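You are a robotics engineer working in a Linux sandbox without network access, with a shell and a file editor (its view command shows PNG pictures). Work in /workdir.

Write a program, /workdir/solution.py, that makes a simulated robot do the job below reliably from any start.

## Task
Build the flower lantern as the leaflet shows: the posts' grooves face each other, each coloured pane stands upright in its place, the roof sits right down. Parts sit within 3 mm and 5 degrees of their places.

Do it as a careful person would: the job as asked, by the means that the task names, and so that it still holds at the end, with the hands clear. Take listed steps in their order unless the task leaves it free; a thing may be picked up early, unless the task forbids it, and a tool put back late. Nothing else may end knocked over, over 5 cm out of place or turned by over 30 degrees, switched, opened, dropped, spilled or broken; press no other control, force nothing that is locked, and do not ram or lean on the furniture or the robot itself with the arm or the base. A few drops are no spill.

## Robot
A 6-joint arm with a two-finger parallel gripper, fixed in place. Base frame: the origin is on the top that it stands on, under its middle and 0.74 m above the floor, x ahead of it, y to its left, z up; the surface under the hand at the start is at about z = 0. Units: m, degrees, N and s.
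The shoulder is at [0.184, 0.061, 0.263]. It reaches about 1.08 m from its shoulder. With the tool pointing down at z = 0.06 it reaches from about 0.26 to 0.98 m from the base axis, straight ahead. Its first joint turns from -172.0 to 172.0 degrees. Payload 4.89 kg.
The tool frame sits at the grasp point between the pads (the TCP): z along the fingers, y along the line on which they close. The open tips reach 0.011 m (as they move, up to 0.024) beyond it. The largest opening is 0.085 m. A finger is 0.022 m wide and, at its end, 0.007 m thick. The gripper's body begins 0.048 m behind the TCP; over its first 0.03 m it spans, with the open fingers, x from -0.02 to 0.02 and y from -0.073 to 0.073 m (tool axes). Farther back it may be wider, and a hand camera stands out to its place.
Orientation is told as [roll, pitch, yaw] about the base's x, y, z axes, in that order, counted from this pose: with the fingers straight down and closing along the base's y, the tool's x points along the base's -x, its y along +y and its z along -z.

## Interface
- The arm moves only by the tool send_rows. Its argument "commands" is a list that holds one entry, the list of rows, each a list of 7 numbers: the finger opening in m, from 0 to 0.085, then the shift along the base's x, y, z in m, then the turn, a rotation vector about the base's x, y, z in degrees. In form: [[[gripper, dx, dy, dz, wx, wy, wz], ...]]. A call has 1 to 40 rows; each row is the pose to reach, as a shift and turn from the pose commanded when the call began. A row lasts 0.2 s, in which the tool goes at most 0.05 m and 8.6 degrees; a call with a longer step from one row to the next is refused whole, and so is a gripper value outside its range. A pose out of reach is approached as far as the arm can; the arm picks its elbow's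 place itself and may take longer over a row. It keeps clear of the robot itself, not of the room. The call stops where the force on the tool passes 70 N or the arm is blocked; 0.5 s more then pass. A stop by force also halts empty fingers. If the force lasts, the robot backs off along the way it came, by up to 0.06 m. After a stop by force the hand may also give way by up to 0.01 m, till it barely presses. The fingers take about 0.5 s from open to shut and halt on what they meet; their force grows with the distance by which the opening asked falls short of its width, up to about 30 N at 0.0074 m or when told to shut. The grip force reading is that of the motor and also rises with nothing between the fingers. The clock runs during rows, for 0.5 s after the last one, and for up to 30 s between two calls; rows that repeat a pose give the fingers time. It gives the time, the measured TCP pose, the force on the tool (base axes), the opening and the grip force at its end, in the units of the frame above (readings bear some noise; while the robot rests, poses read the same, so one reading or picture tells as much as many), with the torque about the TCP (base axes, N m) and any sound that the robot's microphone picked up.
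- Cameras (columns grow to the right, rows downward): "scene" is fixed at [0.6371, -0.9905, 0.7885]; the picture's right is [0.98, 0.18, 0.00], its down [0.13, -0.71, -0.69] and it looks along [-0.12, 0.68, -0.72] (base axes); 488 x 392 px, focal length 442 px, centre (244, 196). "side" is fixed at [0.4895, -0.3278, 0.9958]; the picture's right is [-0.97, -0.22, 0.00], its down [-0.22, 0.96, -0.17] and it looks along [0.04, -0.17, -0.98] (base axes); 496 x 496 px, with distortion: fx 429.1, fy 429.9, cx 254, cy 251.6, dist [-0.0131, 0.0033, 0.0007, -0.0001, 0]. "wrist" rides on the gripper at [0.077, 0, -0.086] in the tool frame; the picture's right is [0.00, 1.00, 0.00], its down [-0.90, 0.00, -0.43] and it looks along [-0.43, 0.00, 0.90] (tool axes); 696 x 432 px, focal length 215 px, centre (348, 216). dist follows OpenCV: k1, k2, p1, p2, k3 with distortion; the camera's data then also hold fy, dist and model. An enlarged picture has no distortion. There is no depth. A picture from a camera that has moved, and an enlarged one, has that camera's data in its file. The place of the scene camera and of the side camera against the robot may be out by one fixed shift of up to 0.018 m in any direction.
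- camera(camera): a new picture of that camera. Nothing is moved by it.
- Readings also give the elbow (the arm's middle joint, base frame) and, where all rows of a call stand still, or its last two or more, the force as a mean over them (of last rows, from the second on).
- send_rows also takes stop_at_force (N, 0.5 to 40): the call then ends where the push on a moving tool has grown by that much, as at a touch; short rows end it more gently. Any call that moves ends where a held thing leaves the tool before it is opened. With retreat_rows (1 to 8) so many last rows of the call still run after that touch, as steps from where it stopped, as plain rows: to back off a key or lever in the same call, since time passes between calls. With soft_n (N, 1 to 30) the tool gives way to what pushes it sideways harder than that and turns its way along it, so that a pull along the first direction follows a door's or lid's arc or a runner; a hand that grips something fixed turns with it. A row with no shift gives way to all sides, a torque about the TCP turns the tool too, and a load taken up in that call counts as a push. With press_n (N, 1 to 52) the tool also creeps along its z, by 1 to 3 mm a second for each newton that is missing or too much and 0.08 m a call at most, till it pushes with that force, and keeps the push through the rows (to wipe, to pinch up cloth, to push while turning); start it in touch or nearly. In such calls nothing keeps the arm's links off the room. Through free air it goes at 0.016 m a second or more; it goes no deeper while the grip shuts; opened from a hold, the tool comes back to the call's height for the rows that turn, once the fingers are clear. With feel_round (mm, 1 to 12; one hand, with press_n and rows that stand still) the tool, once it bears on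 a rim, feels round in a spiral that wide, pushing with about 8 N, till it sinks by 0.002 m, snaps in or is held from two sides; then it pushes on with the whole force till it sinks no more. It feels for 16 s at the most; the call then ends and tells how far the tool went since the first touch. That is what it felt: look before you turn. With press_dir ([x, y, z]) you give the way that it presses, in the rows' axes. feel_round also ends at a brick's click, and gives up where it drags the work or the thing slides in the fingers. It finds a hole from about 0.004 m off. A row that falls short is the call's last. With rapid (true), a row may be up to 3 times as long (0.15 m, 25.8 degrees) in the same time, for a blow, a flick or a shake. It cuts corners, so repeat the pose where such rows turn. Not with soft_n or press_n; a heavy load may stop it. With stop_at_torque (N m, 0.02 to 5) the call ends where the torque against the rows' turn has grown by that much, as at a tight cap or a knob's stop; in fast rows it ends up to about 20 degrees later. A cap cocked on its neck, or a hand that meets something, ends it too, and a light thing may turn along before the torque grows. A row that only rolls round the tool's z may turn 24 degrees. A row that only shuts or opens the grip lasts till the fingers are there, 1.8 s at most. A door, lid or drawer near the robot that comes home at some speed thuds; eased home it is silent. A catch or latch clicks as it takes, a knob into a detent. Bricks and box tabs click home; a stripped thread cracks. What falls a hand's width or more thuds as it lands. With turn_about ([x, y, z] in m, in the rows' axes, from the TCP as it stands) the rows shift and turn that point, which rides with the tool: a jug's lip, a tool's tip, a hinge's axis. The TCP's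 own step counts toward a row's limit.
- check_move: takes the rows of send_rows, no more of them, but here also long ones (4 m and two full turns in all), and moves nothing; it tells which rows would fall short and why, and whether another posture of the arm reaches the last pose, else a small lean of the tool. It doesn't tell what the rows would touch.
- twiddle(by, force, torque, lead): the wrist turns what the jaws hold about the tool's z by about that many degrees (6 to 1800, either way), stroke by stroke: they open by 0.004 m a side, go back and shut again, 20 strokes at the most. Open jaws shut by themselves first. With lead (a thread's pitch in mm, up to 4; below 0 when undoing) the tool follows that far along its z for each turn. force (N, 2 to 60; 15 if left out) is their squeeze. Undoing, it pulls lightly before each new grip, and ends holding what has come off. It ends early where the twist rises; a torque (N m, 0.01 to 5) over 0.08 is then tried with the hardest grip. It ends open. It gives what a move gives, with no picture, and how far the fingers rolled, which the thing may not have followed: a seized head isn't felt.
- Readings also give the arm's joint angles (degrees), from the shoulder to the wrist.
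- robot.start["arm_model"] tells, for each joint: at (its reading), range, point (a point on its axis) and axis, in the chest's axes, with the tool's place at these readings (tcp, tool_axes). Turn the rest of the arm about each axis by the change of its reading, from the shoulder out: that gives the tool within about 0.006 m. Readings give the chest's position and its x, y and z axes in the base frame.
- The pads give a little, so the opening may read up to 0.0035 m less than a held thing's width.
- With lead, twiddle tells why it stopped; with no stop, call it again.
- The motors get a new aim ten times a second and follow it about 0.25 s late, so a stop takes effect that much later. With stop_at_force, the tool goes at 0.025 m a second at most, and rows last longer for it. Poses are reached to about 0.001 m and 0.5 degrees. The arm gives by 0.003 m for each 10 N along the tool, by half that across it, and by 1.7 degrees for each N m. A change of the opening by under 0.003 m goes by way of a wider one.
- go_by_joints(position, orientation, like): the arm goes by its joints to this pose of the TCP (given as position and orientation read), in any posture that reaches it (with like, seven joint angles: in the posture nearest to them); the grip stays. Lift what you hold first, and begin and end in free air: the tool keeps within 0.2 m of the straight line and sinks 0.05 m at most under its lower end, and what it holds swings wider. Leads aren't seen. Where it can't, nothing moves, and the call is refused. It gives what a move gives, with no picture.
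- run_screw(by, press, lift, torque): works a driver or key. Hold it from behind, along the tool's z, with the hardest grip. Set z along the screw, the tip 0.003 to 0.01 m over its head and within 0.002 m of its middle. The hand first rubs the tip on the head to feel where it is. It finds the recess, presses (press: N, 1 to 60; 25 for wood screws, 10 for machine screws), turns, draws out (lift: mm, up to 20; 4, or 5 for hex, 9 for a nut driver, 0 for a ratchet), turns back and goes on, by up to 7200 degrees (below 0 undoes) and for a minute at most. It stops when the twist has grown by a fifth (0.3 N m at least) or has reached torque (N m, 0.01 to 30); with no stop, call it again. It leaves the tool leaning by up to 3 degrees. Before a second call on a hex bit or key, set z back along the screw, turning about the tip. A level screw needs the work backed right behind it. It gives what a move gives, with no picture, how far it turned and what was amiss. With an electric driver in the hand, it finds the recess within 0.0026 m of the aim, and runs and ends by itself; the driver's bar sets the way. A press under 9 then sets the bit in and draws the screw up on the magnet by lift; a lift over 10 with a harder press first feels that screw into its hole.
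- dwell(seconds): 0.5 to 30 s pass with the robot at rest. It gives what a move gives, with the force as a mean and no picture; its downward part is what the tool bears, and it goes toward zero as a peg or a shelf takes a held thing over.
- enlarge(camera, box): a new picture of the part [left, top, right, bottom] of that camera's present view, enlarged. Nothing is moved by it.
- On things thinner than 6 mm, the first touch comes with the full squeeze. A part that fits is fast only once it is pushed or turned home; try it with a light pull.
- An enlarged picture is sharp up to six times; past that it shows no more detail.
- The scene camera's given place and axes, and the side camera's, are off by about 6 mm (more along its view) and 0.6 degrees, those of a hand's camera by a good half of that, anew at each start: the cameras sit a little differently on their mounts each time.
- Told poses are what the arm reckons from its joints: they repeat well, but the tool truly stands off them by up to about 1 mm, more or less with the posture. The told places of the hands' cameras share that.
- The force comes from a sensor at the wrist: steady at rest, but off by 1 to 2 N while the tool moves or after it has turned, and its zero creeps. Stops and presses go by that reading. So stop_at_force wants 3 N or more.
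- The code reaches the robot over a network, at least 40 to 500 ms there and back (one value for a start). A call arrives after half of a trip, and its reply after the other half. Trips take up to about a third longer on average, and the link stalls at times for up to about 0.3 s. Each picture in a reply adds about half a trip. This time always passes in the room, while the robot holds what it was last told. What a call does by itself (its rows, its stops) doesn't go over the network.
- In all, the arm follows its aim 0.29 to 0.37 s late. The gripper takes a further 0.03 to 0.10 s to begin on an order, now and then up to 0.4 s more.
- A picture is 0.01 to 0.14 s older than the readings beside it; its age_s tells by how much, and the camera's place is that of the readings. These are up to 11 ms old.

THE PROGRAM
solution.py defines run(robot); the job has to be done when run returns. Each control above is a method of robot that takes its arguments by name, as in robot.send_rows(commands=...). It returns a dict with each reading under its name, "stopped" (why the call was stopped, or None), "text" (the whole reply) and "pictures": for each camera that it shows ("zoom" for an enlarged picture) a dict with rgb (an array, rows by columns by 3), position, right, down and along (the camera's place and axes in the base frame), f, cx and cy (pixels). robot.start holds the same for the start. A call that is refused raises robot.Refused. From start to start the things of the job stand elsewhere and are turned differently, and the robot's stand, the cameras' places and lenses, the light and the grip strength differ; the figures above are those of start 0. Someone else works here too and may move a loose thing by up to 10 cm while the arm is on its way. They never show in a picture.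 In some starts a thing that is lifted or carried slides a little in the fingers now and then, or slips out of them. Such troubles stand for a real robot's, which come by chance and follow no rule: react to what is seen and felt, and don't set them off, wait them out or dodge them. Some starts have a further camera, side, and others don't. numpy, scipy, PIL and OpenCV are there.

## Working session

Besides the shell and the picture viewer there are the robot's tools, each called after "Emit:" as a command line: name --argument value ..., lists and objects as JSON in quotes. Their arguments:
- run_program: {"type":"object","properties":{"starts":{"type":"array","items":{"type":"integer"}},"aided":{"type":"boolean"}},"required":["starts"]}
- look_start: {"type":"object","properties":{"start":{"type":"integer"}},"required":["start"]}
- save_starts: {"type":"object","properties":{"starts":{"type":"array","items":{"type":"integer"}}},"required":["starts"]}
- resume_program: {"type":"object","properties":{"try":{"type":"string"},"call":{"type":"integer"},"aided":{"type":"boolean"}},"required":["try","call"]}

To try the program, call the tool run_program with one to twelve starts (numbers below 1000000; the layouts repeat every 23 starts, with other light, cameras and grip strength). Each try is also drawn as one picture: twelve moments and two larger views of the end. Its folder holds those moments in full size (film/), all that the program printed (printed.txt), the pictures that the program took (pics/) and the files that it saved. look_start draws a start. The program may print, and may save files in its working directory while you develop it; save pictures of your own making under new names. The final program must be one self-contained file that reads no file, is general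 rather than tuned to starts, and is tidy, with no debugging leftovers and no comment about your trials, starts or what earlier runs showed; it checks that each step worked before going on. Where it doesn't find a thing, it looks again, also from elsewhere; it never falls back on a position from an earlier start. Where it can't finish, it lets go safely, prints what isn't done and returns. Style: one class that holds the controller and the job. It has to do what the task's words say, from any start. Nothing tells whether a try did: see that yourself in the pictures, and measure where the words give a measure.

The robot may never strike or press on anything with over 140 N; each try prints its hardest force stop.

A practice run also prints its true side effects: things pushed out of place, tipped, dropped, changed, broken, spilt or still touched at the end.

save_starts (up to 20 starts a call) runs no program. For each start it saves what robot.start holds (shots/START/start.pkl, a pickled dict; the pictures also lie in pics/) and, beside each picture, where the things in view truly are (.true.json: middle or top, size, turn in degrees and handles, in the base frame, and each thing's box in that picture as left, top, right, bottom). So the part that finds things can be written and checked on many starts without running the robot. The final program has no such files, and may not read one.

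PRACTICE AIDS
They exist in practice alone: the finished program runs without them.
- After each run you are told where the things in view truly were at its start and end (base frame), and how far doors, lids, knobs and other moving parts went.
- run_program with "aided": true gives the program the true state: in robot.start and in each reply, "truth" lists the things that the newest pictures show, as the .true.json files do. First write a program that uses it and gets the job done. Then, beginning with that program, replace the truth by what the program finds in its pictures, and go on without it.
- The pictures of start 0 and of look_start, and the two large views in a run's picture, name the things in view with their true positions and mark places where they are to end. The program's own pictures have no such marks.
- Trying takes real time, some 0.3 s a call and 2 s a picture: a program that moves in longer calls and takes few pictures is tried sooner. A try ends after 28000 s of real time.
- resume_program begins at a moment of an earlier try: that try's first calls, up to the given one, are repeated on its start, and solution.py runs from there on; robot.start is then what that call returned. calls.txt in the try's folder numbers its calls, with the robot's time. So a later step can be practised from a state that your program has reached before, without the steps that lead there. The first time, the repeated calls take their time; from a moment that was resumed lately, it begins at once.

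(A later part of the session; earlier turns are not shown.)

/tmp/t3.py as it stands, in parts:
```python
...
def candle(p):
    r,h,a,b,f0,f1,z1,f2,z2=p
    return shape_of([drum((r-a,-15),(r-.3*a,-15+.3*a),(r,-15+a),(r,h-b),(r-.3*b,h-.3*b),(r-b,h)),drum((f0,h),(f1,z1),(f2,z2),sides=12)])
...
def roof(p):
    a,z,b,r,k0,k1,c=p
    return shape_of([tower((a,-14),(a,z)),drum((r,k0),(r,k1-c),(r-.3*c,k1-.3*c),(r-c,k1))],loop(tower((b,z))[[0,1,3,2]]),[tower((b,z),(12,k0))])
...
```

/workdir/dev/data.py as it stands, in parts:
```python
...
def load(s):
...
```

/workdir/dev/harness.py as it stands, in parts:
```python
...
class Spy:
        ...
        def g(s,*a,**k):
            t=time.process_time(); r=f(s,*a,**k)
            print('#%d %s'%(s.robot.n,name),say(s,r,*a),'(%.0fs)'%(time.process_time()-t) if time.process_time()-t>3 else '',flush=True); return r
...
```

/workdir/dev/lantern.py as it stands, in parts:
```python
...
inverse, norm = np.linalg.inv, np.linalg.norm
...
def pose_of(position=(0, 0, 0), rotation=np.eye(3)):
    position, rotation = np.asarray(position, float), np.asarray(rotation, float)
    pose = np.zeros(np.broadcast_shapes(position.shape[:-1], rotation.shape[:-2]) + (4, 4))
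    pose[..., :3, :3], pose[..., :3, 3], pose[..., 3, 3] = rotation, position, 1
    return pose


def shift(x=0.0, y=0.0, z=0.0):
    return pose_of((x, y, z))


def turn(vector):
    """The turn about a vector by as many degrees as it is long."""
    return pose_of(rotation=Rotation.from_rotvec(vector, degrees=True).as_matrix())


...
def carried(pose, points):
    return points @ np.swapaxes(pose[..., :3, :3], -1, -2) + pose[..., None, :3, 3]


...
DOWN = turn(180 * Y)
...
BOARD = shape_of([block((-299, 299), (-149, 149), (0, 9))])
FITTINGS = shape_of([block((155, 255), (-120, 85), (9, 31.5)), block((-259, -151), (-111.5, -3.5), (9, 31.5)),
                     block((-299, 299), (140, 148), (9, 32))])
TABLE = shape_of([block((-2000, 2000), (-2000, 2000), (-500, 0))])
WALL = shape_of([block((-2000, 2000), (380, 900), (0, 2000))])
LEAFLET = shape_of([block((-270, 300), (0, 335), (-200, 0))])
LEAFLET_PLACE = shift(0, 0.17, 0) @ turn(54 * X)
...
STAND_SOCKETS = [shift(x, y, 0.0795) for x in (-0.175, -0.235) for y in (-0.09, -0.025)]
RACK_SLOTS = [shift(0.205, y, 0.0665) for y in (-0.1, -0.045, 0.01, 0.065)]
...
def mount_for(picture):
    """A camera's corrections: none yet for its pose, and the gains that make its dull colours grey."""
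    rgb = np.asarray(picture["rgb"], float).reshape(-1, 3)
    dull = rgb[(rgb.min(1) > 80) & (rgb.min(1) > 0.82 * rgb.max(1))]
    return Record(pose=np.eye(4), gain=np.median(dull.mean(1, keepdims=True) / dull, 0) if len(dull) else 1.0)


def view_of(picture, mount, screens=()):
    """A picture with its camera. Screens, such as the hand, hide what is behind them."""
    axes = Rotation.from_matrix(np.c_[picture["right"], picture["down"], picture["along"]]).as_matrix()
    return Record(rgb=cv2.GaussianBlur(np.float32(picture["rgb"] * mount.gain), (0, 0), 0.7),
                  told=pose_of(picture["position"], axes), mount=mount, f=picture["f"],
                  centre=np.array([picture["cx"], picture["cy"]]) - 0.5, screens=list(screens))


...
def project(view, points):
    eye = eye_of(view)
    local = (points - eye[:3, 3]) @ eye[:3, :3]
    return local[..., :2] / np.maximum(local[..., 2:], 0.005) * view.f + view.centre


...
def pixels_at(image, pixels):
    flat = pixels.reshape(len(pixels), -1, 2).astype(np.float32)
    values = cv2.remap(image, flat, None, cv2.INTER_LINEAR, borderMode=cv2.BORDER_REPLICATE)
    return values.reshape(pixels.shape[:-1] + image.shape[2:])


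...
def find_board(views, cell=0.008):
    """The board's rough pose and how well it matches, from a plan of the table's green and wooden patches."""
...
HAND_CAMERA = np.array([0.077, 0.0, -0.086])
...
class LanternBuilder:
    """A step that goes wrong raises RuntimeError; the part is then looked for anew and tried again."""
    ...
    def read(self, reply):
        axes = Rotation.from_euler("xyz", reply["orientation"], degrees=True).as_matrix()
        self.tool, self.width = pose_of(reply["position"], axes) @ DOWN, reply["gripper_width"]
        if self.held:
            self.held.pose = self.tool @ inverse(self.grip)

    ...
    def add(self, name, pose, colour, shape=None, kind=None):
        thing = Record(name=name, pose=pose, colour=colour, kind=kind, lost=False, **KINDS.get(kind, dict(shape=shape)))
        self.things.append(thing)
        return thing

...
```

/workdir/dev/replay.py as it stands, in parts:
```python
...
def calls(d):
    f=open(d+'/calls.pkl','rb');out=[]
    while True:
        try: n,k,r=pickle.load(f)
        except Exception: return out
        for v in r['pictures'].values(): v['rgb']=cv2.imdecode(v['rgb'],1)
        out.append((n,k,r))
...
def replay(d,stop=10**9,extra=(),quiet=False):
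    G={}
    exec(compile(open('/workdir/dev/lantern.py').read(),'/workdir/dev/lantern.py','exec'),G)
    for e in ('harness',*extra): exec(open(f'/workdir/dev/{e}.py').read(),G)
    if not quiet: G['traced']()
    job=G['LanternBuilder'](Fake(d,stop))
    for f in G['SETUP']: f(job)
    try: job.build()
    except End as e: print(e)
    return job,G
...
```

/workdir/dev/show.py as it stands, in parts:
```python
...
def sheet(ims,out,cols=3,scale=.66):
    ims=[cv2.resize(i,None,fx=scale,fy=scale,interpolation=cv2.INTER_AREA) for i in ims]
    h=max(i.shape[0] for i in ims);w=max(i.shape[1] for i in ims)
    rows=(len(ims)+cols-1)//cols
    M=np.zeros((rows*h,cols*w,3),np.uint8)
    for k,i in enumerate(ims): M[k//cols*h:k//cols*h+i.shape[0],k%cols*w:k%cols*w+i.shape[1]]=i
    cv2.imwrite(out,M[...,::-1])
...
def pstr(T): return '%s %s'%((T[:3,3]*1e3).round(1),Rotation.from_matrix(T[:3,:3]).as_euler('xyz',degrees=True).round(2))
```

```bash
cd /workdir && cat > /tmp/leaf.py <<'E'
import sys,glob,pickle;sys.path.insert(0,'dev')
from show import *
import json
ims=[]
for s in list(range(23))+[29,38,52,61,75,84,98,121,130,144,153,167,176]:
    st=pickle.load(open(f'shots/{s}/start.pkl','rb'))
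    p=st['pictures']['scene']
    tj=json.load(open(glob.glob(f'shots/{s}/pics/*scene*.true.json')[0]))
    if s==0: print(str(tj)[:600])
    views=[view_of(q,mount_for(q)) for q in st['pictures'].values()]
    _,B=find_board(views)
    v=view_of(p,Record(pose=np.eye(4),gain=1.0))
    xs,ys=np.meshgrid(np.linspace(-.28,.31,236),np.linspace(.34,0,136))
    P=carried(B@LEAFLET_PLACE,np.dstack([xs,ys,0*xs]))
    ims.append(pixels_at(np.asarray(p['rgb']),project(v,P)))
sheet(ims,'/tmp/a.png',6,1)
E
python /tmp/leaf.py
```

```text
{'time_s': 0.0, 'things': [{'name': 'lantern post', 'centre': [0.371, -0.287, 0.08], 'size': [0.016, 0.016, 0.135], 'yaw': 45.0, 'tilt': 0, 'foot_top_z': [0.012, 0.147], 'box': [172, 153, 187, 197]}, {'name': 'lantern post', 'centre': [0.413, -0.33, 0.08], 'size': [0.016, 0.016, 0.135], 'yaw': -45.0, 'tilt': 0, 'foot_top_z': [0.012, 0.147], 'box': [186, 168, 200, 213]}, {'name': 'lantern post', 'centre': [0.416, -0.241, 0.08], 'size': [0.016, 0.016, 0.135], 'yaw': -135.0, 'tilt': 0, 'foot_top_z': [0.012, 0.147], 'box': [198, 142, 210, 186]}, {'name': 'lantern post', 'centre': [0.459, -0.284, 0
```

View /tmp/a.png

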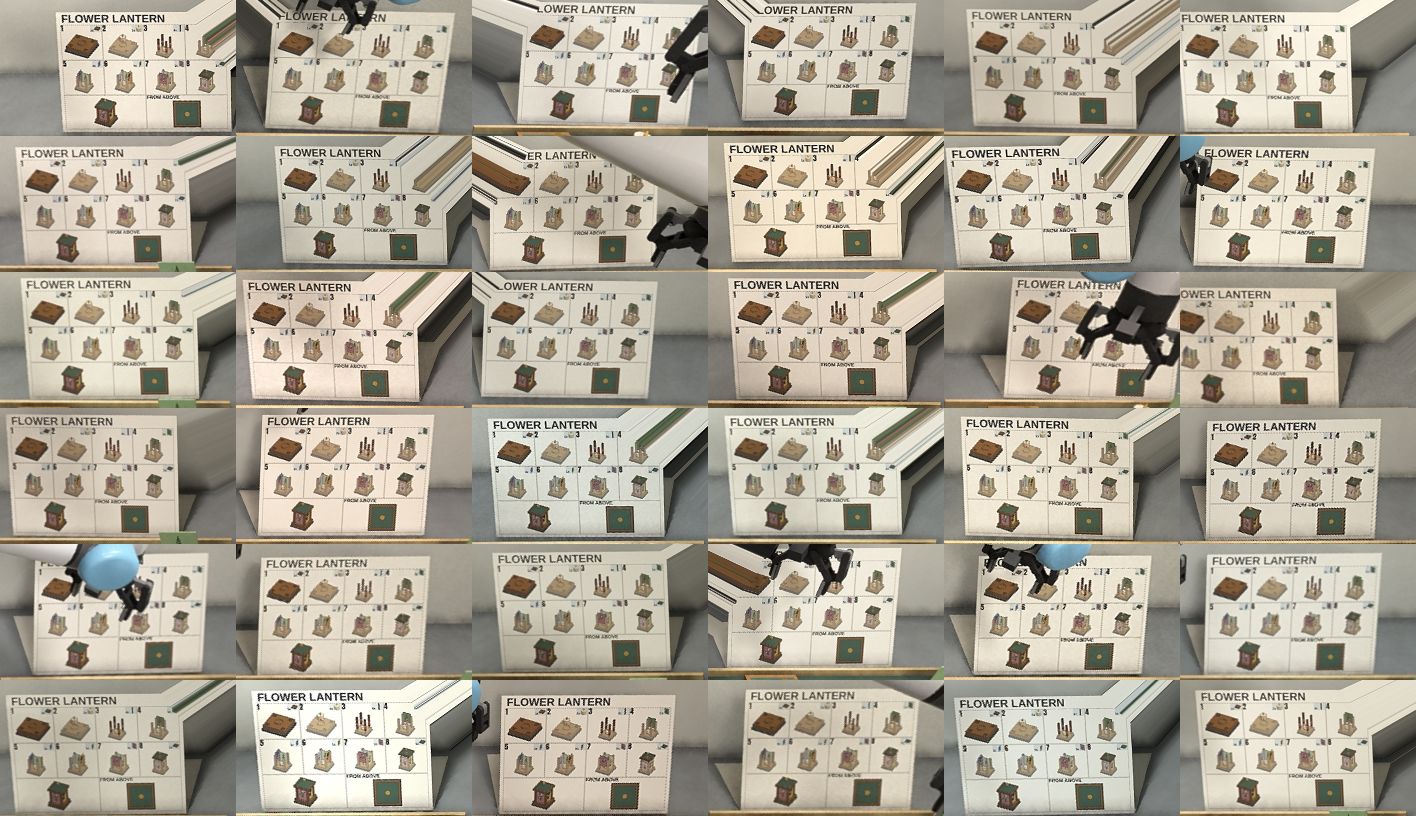

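```bash
cd /workdir && cat > dev/pics.py <<'E'
"""pics.py RUN n1 n2 ... -> /tmp/a.png"""
import sys;sys.path.insert(0,'/workdir/dev')
from show import *
from replay import *
import glob
d=sys.argv[1]
if not d.startswith('runs'): d=sorted(glob.glob('/workdir/runs/*start'+d))[-1]
c=calls(d)
ns=[int(a) for a in sys.argv[2:]]
ims=[]
for n in ns:
    while not c[n][2]['pictures']: n-=1
    im=list(c[n][2]['pictures'].values())[0]['rgb'].copy(); cv2.putText(im,str(n),(5,25),0,.8,(255,0,0),2); ims.append(im)
sheet(ims,'/tmp/a.png',2 if len(ims)<=4 else 3,1 if len(ims)<=4 else .66)
E
python dev/pics.py 284 172 173 198 199; grep -n "pane" -A12 runs/010_start295/log.txt | sed -n '45,85p' | cut -c1-170
```

```text
(no output)
```

View /tmp/a.png

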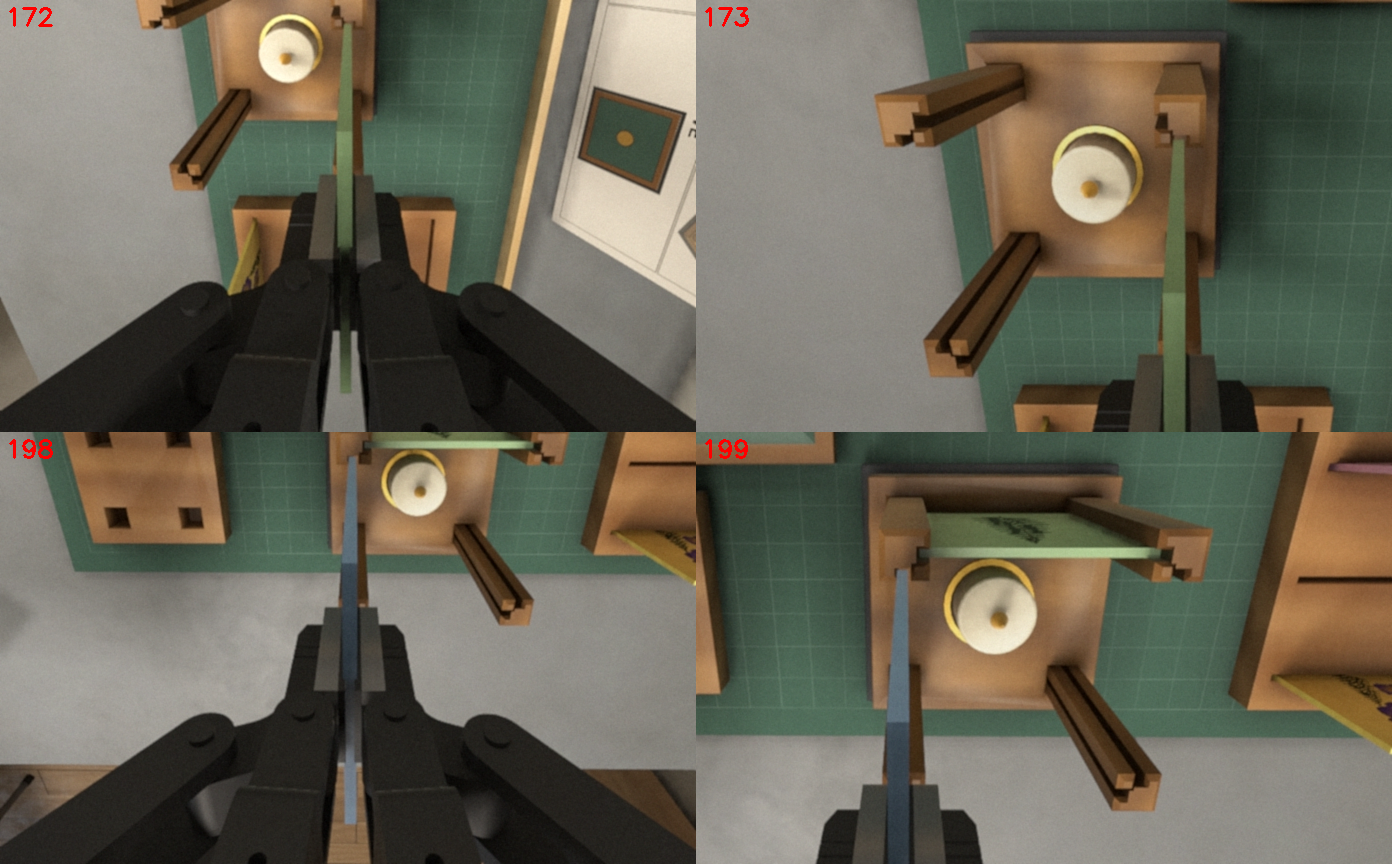

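```bash
cd /workdir && cat > dev/world.py <<'E'
"""offline worlds from saved truth"""
import sys,glob,json,pickle;sys.path.insert(0,'/workdir/dev')
from show import *
def truth(s):
    out={}
    for f in sorted(glob.glob(f'/workdir/shots/{s}/pics/*.true.json')):
        for t in json.load(open(f))['things']: out[(t['name'],tuple(t['centre']))]=t
    return list(out.values())
class R0:
    Refused=KeyError
    start=dict(position=[.4,-.36,.3],orientation=[0,0,0],gripper_width=.085,ft_force=[0,0,0],ft_torque=[0,0,0])
def world(s,at=None):
    T=truth(s); g=lambda n:[t for t in T if n in t['name']]
    b=g('board')[0]; B=shift(*b['centre'][:2])@turn(b['yaw']*Z)
    M=np.eye(4) if at is None else shift(*(np.array(at)-B[:2,3]))
    j=LanternBuilder(R0); B=M@B
    j.board=j.add('board',B,'mat',BOARD); j.add('fittings',B,'wood',FITTINGS); j.add('table',B,None,TABLE); j.add('wall',B,None,WALL); j.add('leaflet',B@LEAFLET_PLACE,'cream',LEAFLET)
    j.posts=[j.add('post',B@p,'wood',kind='post') for p in STAND_SOCKETS]
    j.panes=[j.add(c+' pane',B@p,c,kind='pane') for c,p in zip(('yellow','blue','pink','green'),RACK_SLOTS)]
    t=g('base')[0]; j.base=j.add('base',M@shift(*t['centre'][:2],.043)@turn(t['yaw']*Z),'wood',kind='base')
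    t=g('roof')[0]; j.roof=j.add('roof',M@shift(*t['centre'][:2],.023)@turn(t['yaw']*Z),'wood',kind='roof')
    c=g('candle')
    j.candle=j.add('candle',M@shift(*c[0]['centre'][:2],c[0]['centre'][2]-.009),'cream',kind='candle') if c else None
    j.tilt=c[0]['tilt'] if c else None
    return j
E
cat > /tmp/w1.py <<'E'
import sys;sys.path.insert(0,'dev')
from world import *
import os
P=[]
for s in sorted(map(int,os.listdir('shots'))):
    j=world(s); P.append(j.board.pose[:2,3])
    if s<23 or s%23 in(6,15): print(s,s%23,j.board.pose[:2,3],'candle',j.candle and ((inverse(j.board.pose)@j.candle.pose)[:3,3]*1e3).round(),j.tilt,'roof',pstr(inverse(j.board.pose)@j.roof.pose))
P=np.array(P);print(P.min(0),P.max(0),P.mean(0),norm(P-[.6,-.39],axis=1).max(), norm(P,axis=1).max())
E
python /tmp/w1.py; grep -h "candle True" runs/010_start291/log.txt runs/010_start282/log.txt | head -3;  grep -h "locate_board" runs/010_start291/log.txt runs/010_start282/log.txt
```

```text
0 0 [ 0.6  -0.39] candle [  96. -214.   15.] 0 roof [-140.    72.1   23. ] [0. 0. 0.]
1 1 [ 0.494 -0.496] candle [  85. -240.   15.] 0 roof [-140.    72.1   23. ] [0. 0. 0.]
2 2 [ 0.494 -0.496] candle [ 75. 103.  24.] 0 roof [-140.    72.1   23. ] [0. 0. 0.]
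#29 recognise candle True [289.4 -70.9  24.1] [   0.1    0.1 -168.5] [0.77] 
#29 recognise candle True [292.5 -29.2  23.8] [  -0.1   -0.2 -157.9] [0.88] 
#52 sits_right candle True [0.79 0.83] off [ 0.2  0.7 -0.5] [  -0.3    0.4 -165.6] base [ -0.3 -55.   43. ] [-0.1  0.  -0. ] 
#3 locate_board [ 527.9 -460.5    0. ] [ -0.   -0.  -45.2] 
#3 locate_board [ 597.8 -390.8   -0. ] [  0.    0.  -45.1] Traceback (most recent call last):
  File "/tmp/w1.py", line 6, in <module>
    j=world(s); P.append(j.board.pose[:2,3])
  File "/workdir/dev/world.py", line 14, in world
    b=g('board')[0]; B=shift(*b['centre'][:2])@turn(b['yaw']*Z)
      ~~~~~~~~~~^^^
IndexError: list index out of range
```

```bash
cd /workdir && python - <<'E'
import re
s=open('dev/world.py').read()
s=s.replace("b=g('board')[0]; B=shift(*b['centre'][:2])@turn(b['yaw']*Z)","b=g('base')[0]; B=shift(*b['centre'][:2])@turn(-45*Z)@shift(0,.055)")
open('dev/world.py','w').write(s)
E
python /tmp/w1.py
```

```text
0 0 [ 0.5999 -0.3901] candle [  96. -213.   15.] 0 roof [-140.    72.3   23. ] [0. 0. 0.]
1 1 [ 0.4939 -0.4961] candle [  85. -240.   15.] 0 roof [-140.    72.3   23. ] [0. 0. 0.]
2 2 [ 0.4939 -0.4961] candle [ 75. 103.  24.] 0 roof [-140.    72.3   23. ] [0. 0. 0.]Traceback (most recent call last):
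  File "/tmp/w1.py", line 6, in <module>
    j=world(s); P.append(j.board.pose[:2,3])
  File "/workdir/dev/world.py", line 14, in world
    b=g('base')[0]; B=shift(*b['centre'][:2])@turn(-45*Z)@shift(0,.055)
      ~~~~~~~~~^^^
IndexError: list index out of range
```

```bash
cd /workdir && ls shots/3/pics; cat shots/3/pics/*.true.json | cut -c1-300; python - <<'E'
s=open('/tmp/w1.py').read()
s=s.replace("    j=world(s); P","    try: j=world(s)\n    except IndexError: print(s,'?'); continue\n    P")
open('/tmp/w1.py','w').write(s)
E
python /tmp/w1.py
```

```text
000_scene.json
000_scene.png
000_scene.true.json
000_side.json
000_side.png
000_side.true.json
000_wrist.json
000_wrist.png
000_wrist.true.json
{"time_s": 0.0, "things": [{"name": "lantern post", "centre": [0.3, -0.358, 0.08], "size": [0.016, 0.016, 0.135], "yaw": 45.0, "tilt": 0, "foot_top_z": [0.012, 0.147], "box": [178, 310, 197, 348]}, {"name": "lantern post", "centre": [0.342, -0.4, 0.08], "size": [0.016, 0.016, 0.135], "yaw": -45.0, "
0 0 [ 0.5999 -0.3901] candle [  96. -213.   15.] 0 roof [-140.    72.3   23. ] [0. 0. 0.]
1 1 [ 0.4939 -0.4961] candle [  85. -240.   15.] 0 roof [-140.    72.3   23. ] [0. 0. 0.]
2 2 [ 0.4939 -0.4961] candle [ 75. 103.  24.] 0 roof [-140.    72.3   23. ] [0. 0. 0.]
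3 ?
4 4 [ 0.5649 -0.4251] candle [  35. -249.   15.] 0 roof [-140.    72.3   23. ] [0. 0. 0.]
5 5 [ 0.5299 -0.4601] candle [  47. -306.   15.] 0 roof [-140.    72.3   23. ] [0. 0. 0.]
6 6 [ 0.5999 -0.3901] candle [293. -28.  24.] 0 roof [-140.    72.3   23. ] [0. 0. 0.]
7 ?
8 8 [ 0.5649 -0.3541] candle [ 230. -167.   19.] 18 roof [-140.    72.3   23. ] [0. 0. 0.]
9 ?
10 10 [ 0.5299 -0.5311] candle [  8. 110.  24.] 0 roof [-140.    72.3   23. ] [0. 0. 0.]
11 ?
12 12 [ 0.5999 -0.3901] candle [ -29. -166.   19.] 19 roof [-140.    72.3   23. ] [0. 0. 0.]
13 13 [ 0.5999 -0.3191] candle [ 198. -168.   19.] 18 roof [-140.    72.3   23. ] [0. 0. 0.]
14 ?
15 ?
16 16 [ 0.4939 -0.4961] candle [153. 106.  24.] 0 roof [-140.    72.3   23. ] [0. 0. 0.]
17 17 [ 0.5299 -0.4601] candle [-22.  67.  24.] 0 roof [-140.    72.3   23. ] [0. 0. 0.]
18 18 [ 0.5649 -0.4251] candle [  68. -168.   19.] 18 roof [-140.    72.3   23. ] [0. 0. 0.]
19 ?
20 ?
21 21 [ 0.5649 -0.3541] candle [ 100. -198.   15.] 0 roof [-198.    69.5   23. ] [  0.   0. -79.]
22 ?
29 ?
38 15 [ 0.5299 -0.4601] candle [290. -72.  24.] 0 roof [-140.    72.3   23. ] [0. 0. 0.]
52 ?
61 15 [ 0.5299 -0.4601] candle [290. -72.  24.] 0 roof [-140.    72.3   23. ] [0. 0. 0.]
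75 6 [ 0.5999 -0.3901] candle [293. -28.  24.] 0 roof [-140.    72.3   23. ] [0. 0. 0.]
84 15 [ 0.5299 -0.4601] candle [290. -72.  24.] 0 roof [-140.    72.3   23. ] [0. 0. 0.]
98 ?
107 15 [ 0.5299 -0.4601] candle [290. -72.  24.] 0 roof [-140.    72.3   23. ] [0. 0. 0.]
121 6 [ 0.5999 -0.3901] candle [293. -28.  24.] 0 roof [-140.    72.3   23. ] [0. 0. 0.]
130 15 [ 0.5299 -0.4601] candle [290. -72.  24.] 0 roof [-140.    72.3   23. ] [0. 0. 0.]
144 ?
153 15 [ 0.5299 -0.4601] candle [290. -72.  24.] 0 roof [-140.    72.3   23. ] [0. 0. 0.]
167 6 [ 0.5999 -0.3901] candle [293. -28.  24.] 0 roof [-140.    72.3   23. ] [0. 0. 0.]
176 15 [ 0.5299 -0.4601] candle [290. -72.  24.] 0 roof [-140.    72.3   23. ] [0. 0. 0.]
190 6 [ 0.5999 -0.3901] candle [293. -28.  24.] 0 roof [-140.    72.3   23. ] [0. 0. 0.]
199 15 [ 0.5299 -0.4601] candle [290. -72.  24.] 0 roof [-140.    72.3   23. ] [0. 0. 0.]
213 6 [ 0.5999 -0.3901] candle [293. -28.  24.] 0 roof [-140.    72.3   23. ] [0. 0. 0.]
222 ?
236 ?
245 15 [ 0.5299 -0.4601] candle [290. -72.  24.] 0 roof [-140.    72.3   23. ] [0. 0. 0.]
[ 0.4939 -0.5311] [ 0.5999 -0.3191] [ 0.5535 -0.4314] 0.15756609859382714 0.7502407893946375
```

```bash
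cd /workdir && python - <<'E'
s=open('dev/world.py').read()
s=s.replace("b=g('base')[0]; B=shift(*b['centre'][:2])@turn(-45*Z)@shift(0,.055)","b=g('yellow')[0]; B=shift(*b['centre'][:2])@turn(-45*Z)@shift(-.205,.1)")
s=s.replace("t=g('base')[0]; j.base=j.add('base',M@shift(*t['centre'][:2],.043)@turn(t['yaw']*Z)","j.base=j.add('base',B@shift(0,-.055,.043)")
s=s.replace("t=g('roof')[0]; j.roof=j.add('roof',M@shift(*t['centre'][:2],.023)@turn(t['yaw']*Z),","t=g('roof'); j.roof=j.add('roof',M@shift(*t[0]['centre'][:2],.023)@turn(t[0]['yaw']*Z) if t else B@shift(-.14,.072,.023),")
open('dev/world.py','w').write(s)
E
ls runs/010_start282/film; python - <<'E'
import cv2,glob
fs=sorted(glob.glob('/workdir/runs/010_start284/film/*'))
print([cv2.imread(f).shape for f in fs[:2]])
E
```

```text
00_0s.png
01_21s.png
02_45s.png
03_62s.png
04_79s.png
05_100s.png
06_130s.png
07_154s.png
08_183s.png
09_219s.png
10_273s.png
11_304s.png
[(400, 640, 3), (400, 640, 3)]
```

View /workdir/runs/010_start284/film.png

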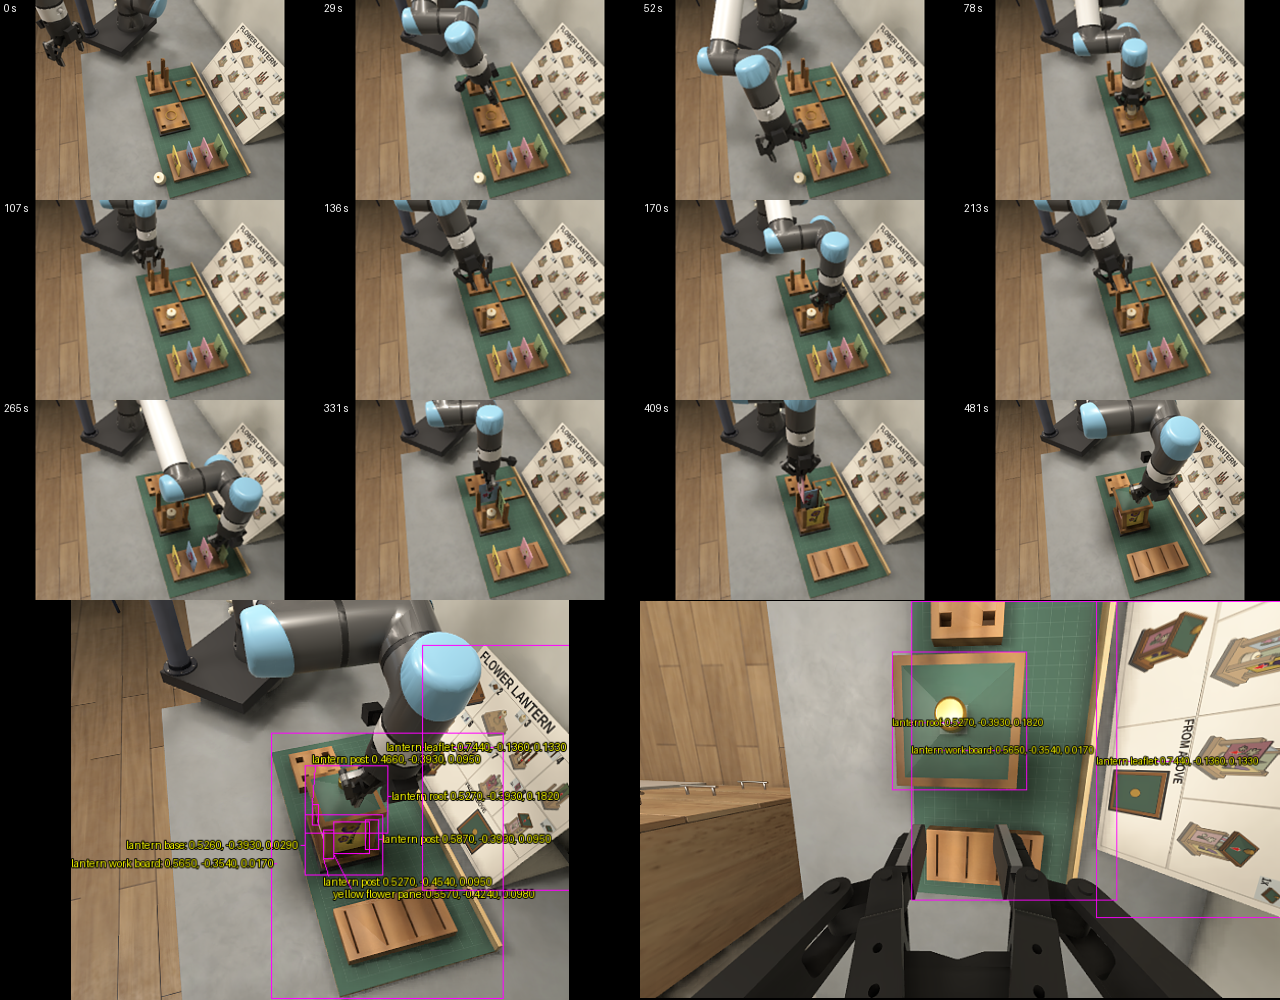

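```bash
cd /workdir && tail -32 runs/010_start295/log.txt | cut -c1-150
```

```text
#147 pick post w 0.0161 grip [ -0.   -0.  -56.1] [ -0.   0. -90.] 
#150 check_hold [0.62 0.72] grip [  0.6   0.  -55.7] [  0.5   0.1 -90.1] off [-1.  -0.4 42.2] [ 0.4  0.5 -0.6] 
#153 check_hold [0.64 0.7 ] grip [  0.6   0.3 -55.8] [  0.5   0.2 -90.1] off [-0.7 -0.2 21.3] [-0.   0.4 -0.3] 
   #157 stopped in row 6: the force on the tool changed by as much a [] [0.5264, -0.4743, 0.1503] 206.9
#159 put post off [0.2 0.1 0.2] [-0.1 -0.   0.2] 
#163 sits_right post True [0.68 0.81] off [ 0.3  0.2 -0.3] [-0.1  0.1 -0.1] base [ -0.5 -55.   43.4] [ 0.  -0.1 -0.1] 
#163 plan green pane cost 0.3 w 0.003 rooms [10. 10.] pick [ -3.  -2. -45.] to base [ 0.  43.  54.5] [0. 0. 0.] lean 4 
#165 still_there green pane [204.   64.7  66.7] [-0.1  0.8 -0.1] [0.84 0.83] 
#167 still_there green pane [203.8  64.8  66.6] [ 0.   0.9 -0.1] [0.84 0.85] 
#172 pick green pane w 0.0028 grip [ -2.6   0.  -45.7] [0. 4. 0.] 
#175 check_hold [0.73 0.86] grip [ -2.7   0.4 -46. ] [ 0.1  3.9 -0.1] off [ -0.5   0.6 144.5] [-0.1 -0.3 -0.5] 
#178 check_hold [0.81 0.86] grip [ -3.8   0.2 -46. ] [ 0.1  4.7 -0. ] off [ -1.3   0.6 124.2] [-0.1  0.4 -0.4] 
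   #182 stopped in row 4: the force on the tool changed by as much a [] [0.5577, -0.5046, 0.261] 238.3
#184 check_hold [0.78 0.84] grip [ -3.8   0.1 -46.1] [ 0.   4.6 -0. ] off [  1.1   0.7 116.7] [ 0.1 -0.2  0.1] 
#188 check_hold [0.8  0.85] grip [ -4.1  -0.1 -45.4] [-0.   4.9 -0.1] off [ -1.6   0.4 124.4] [-0.   0.1  0.1] 
   #192 stopped in row 4: the force on the tool changed by as much a [] [0.557, -0.5048, 0.2606] 245.4
#194 check_hold [0.76 0.84] grip [ -4.2   0.2 -45.8] [-0.   4.9 -0.2] off [  0.7   0.  116.7] [ 0.1 -0.4  0.1] 
#198 check_hold [0.76 0.85] grip [ -4.9   0.4 -45.1] [ 0.1  5.4 -0.2] off [ -1.2   0.9 124.6] [0.1 0.6 0.1] 
   #202 stopped in row 4: the force on the tool changed by as much a [] [0.5583, -0.5038, 0.2603] 252.4
#204 check_hold [0.7  0.83] grip [ -4.8   0.3 -45.6] [-0.   5.3 -0.2] off [  0.5   1.4 116.4] [-0.2 -0.3 -0.3] 
#208 check_hold [0.74 0.83] grip [ -5.5   0.3 -45.6] [-0.   5.8 -0.2] off [ -0.8   0.4 123.6] [-0.2  0.8  0.2] 
   #212 stopped in row 4: the force on the tool changed by as much a [] [0.5562, -0.5063, 0.26] 259.4
#214 check_hold [0.74 0.84] grip [ -5.3   0.3 -45.5] [ 0.1  5.7 -0.1] off [  0.7  -1.4 116.4] [ 0.2 -0.5 -0.2] 
#218 check_hold [0.71 0.83] grip [ -6.    0.  -45.7] [-0.1  6.3 -0.1] off [ -0.8   0.6 123.3] [-0.2  0.8  0.3] 
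   #220 stopped in row 5: the force on the tool changed by as much a [] [0.5586, -0.5063, 0.2599] 264.6
#222 check_hold [0.68 0.83] grip [ -5.7   0.2 -45.5] [-0.   6.2 -0.2] off [  2.1   0.2 116. ] [ 0.1 -0.2 -0.2] 
#226 check_hold [0.73 0.83] grip [ -6.2   0.2 -46.2] [-0.   6.5 -0.2] off [ -1.1   0.2 123.6] [-0.2  0.6  0.1] 
   #229 stopped in row 5: the force on the tool changed by as much a [] [0.5559, -0.5039, 0.2596] 271.0
#231 check_hold [0.69 0.84] grip [ -6.    0.1 -45.8] [-0.1  6.5 -0.2] off [ -1.6  -0.2 115.9] [0.  0.  0.1] 
green pane: it does not go into its place
Not done: the green pane could not be placed
cpu 13
```

```bash
cd /workdir && cat > /tmp/t1.py <<'E'
import sys;sys.path.insert(0,'dev')
from show import *
from replay import *
c=calls('runs/010_start295')
ims=[]
for n in (175,178,184,188,198,208,218,226):
    name,kw,r=c[n]; p=r['pictures']['zoom']
    # resample into the wide camera's pixel grid, 6x
    w=c[0][2]['pictures']['wrist']
    xs,ys=np.meshgrid(np.arange(335,361,1/6),np.arange(150,245,1/6))
    k=n
    while 'position' not in c[k][2]: k-=1
    T=pose_of(c[k][2]['position'],Rotation.from_euler('xyz',c[k][2]['orientation'],degrees=True).as_matrix())@DOWN
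    eye=T@pose_of(HAND_CAMERA)@turn(-25.54*Y)@turn(90*Z)
    P=carried(eye,np.dstack([(xs-w['cx'])/w['f'],(ys-w['cy'])/w['f'],1+0*xs]))
    v=view_of(p,Record(pose=np.eye(4),gain=1.))
    ims.append(pixels_at(p['rgb'],project(v,P)))
sheet(ims,'/tmp/a.png',8,1)
E
python /tmp/t1.py
```

```text
(no output)
```

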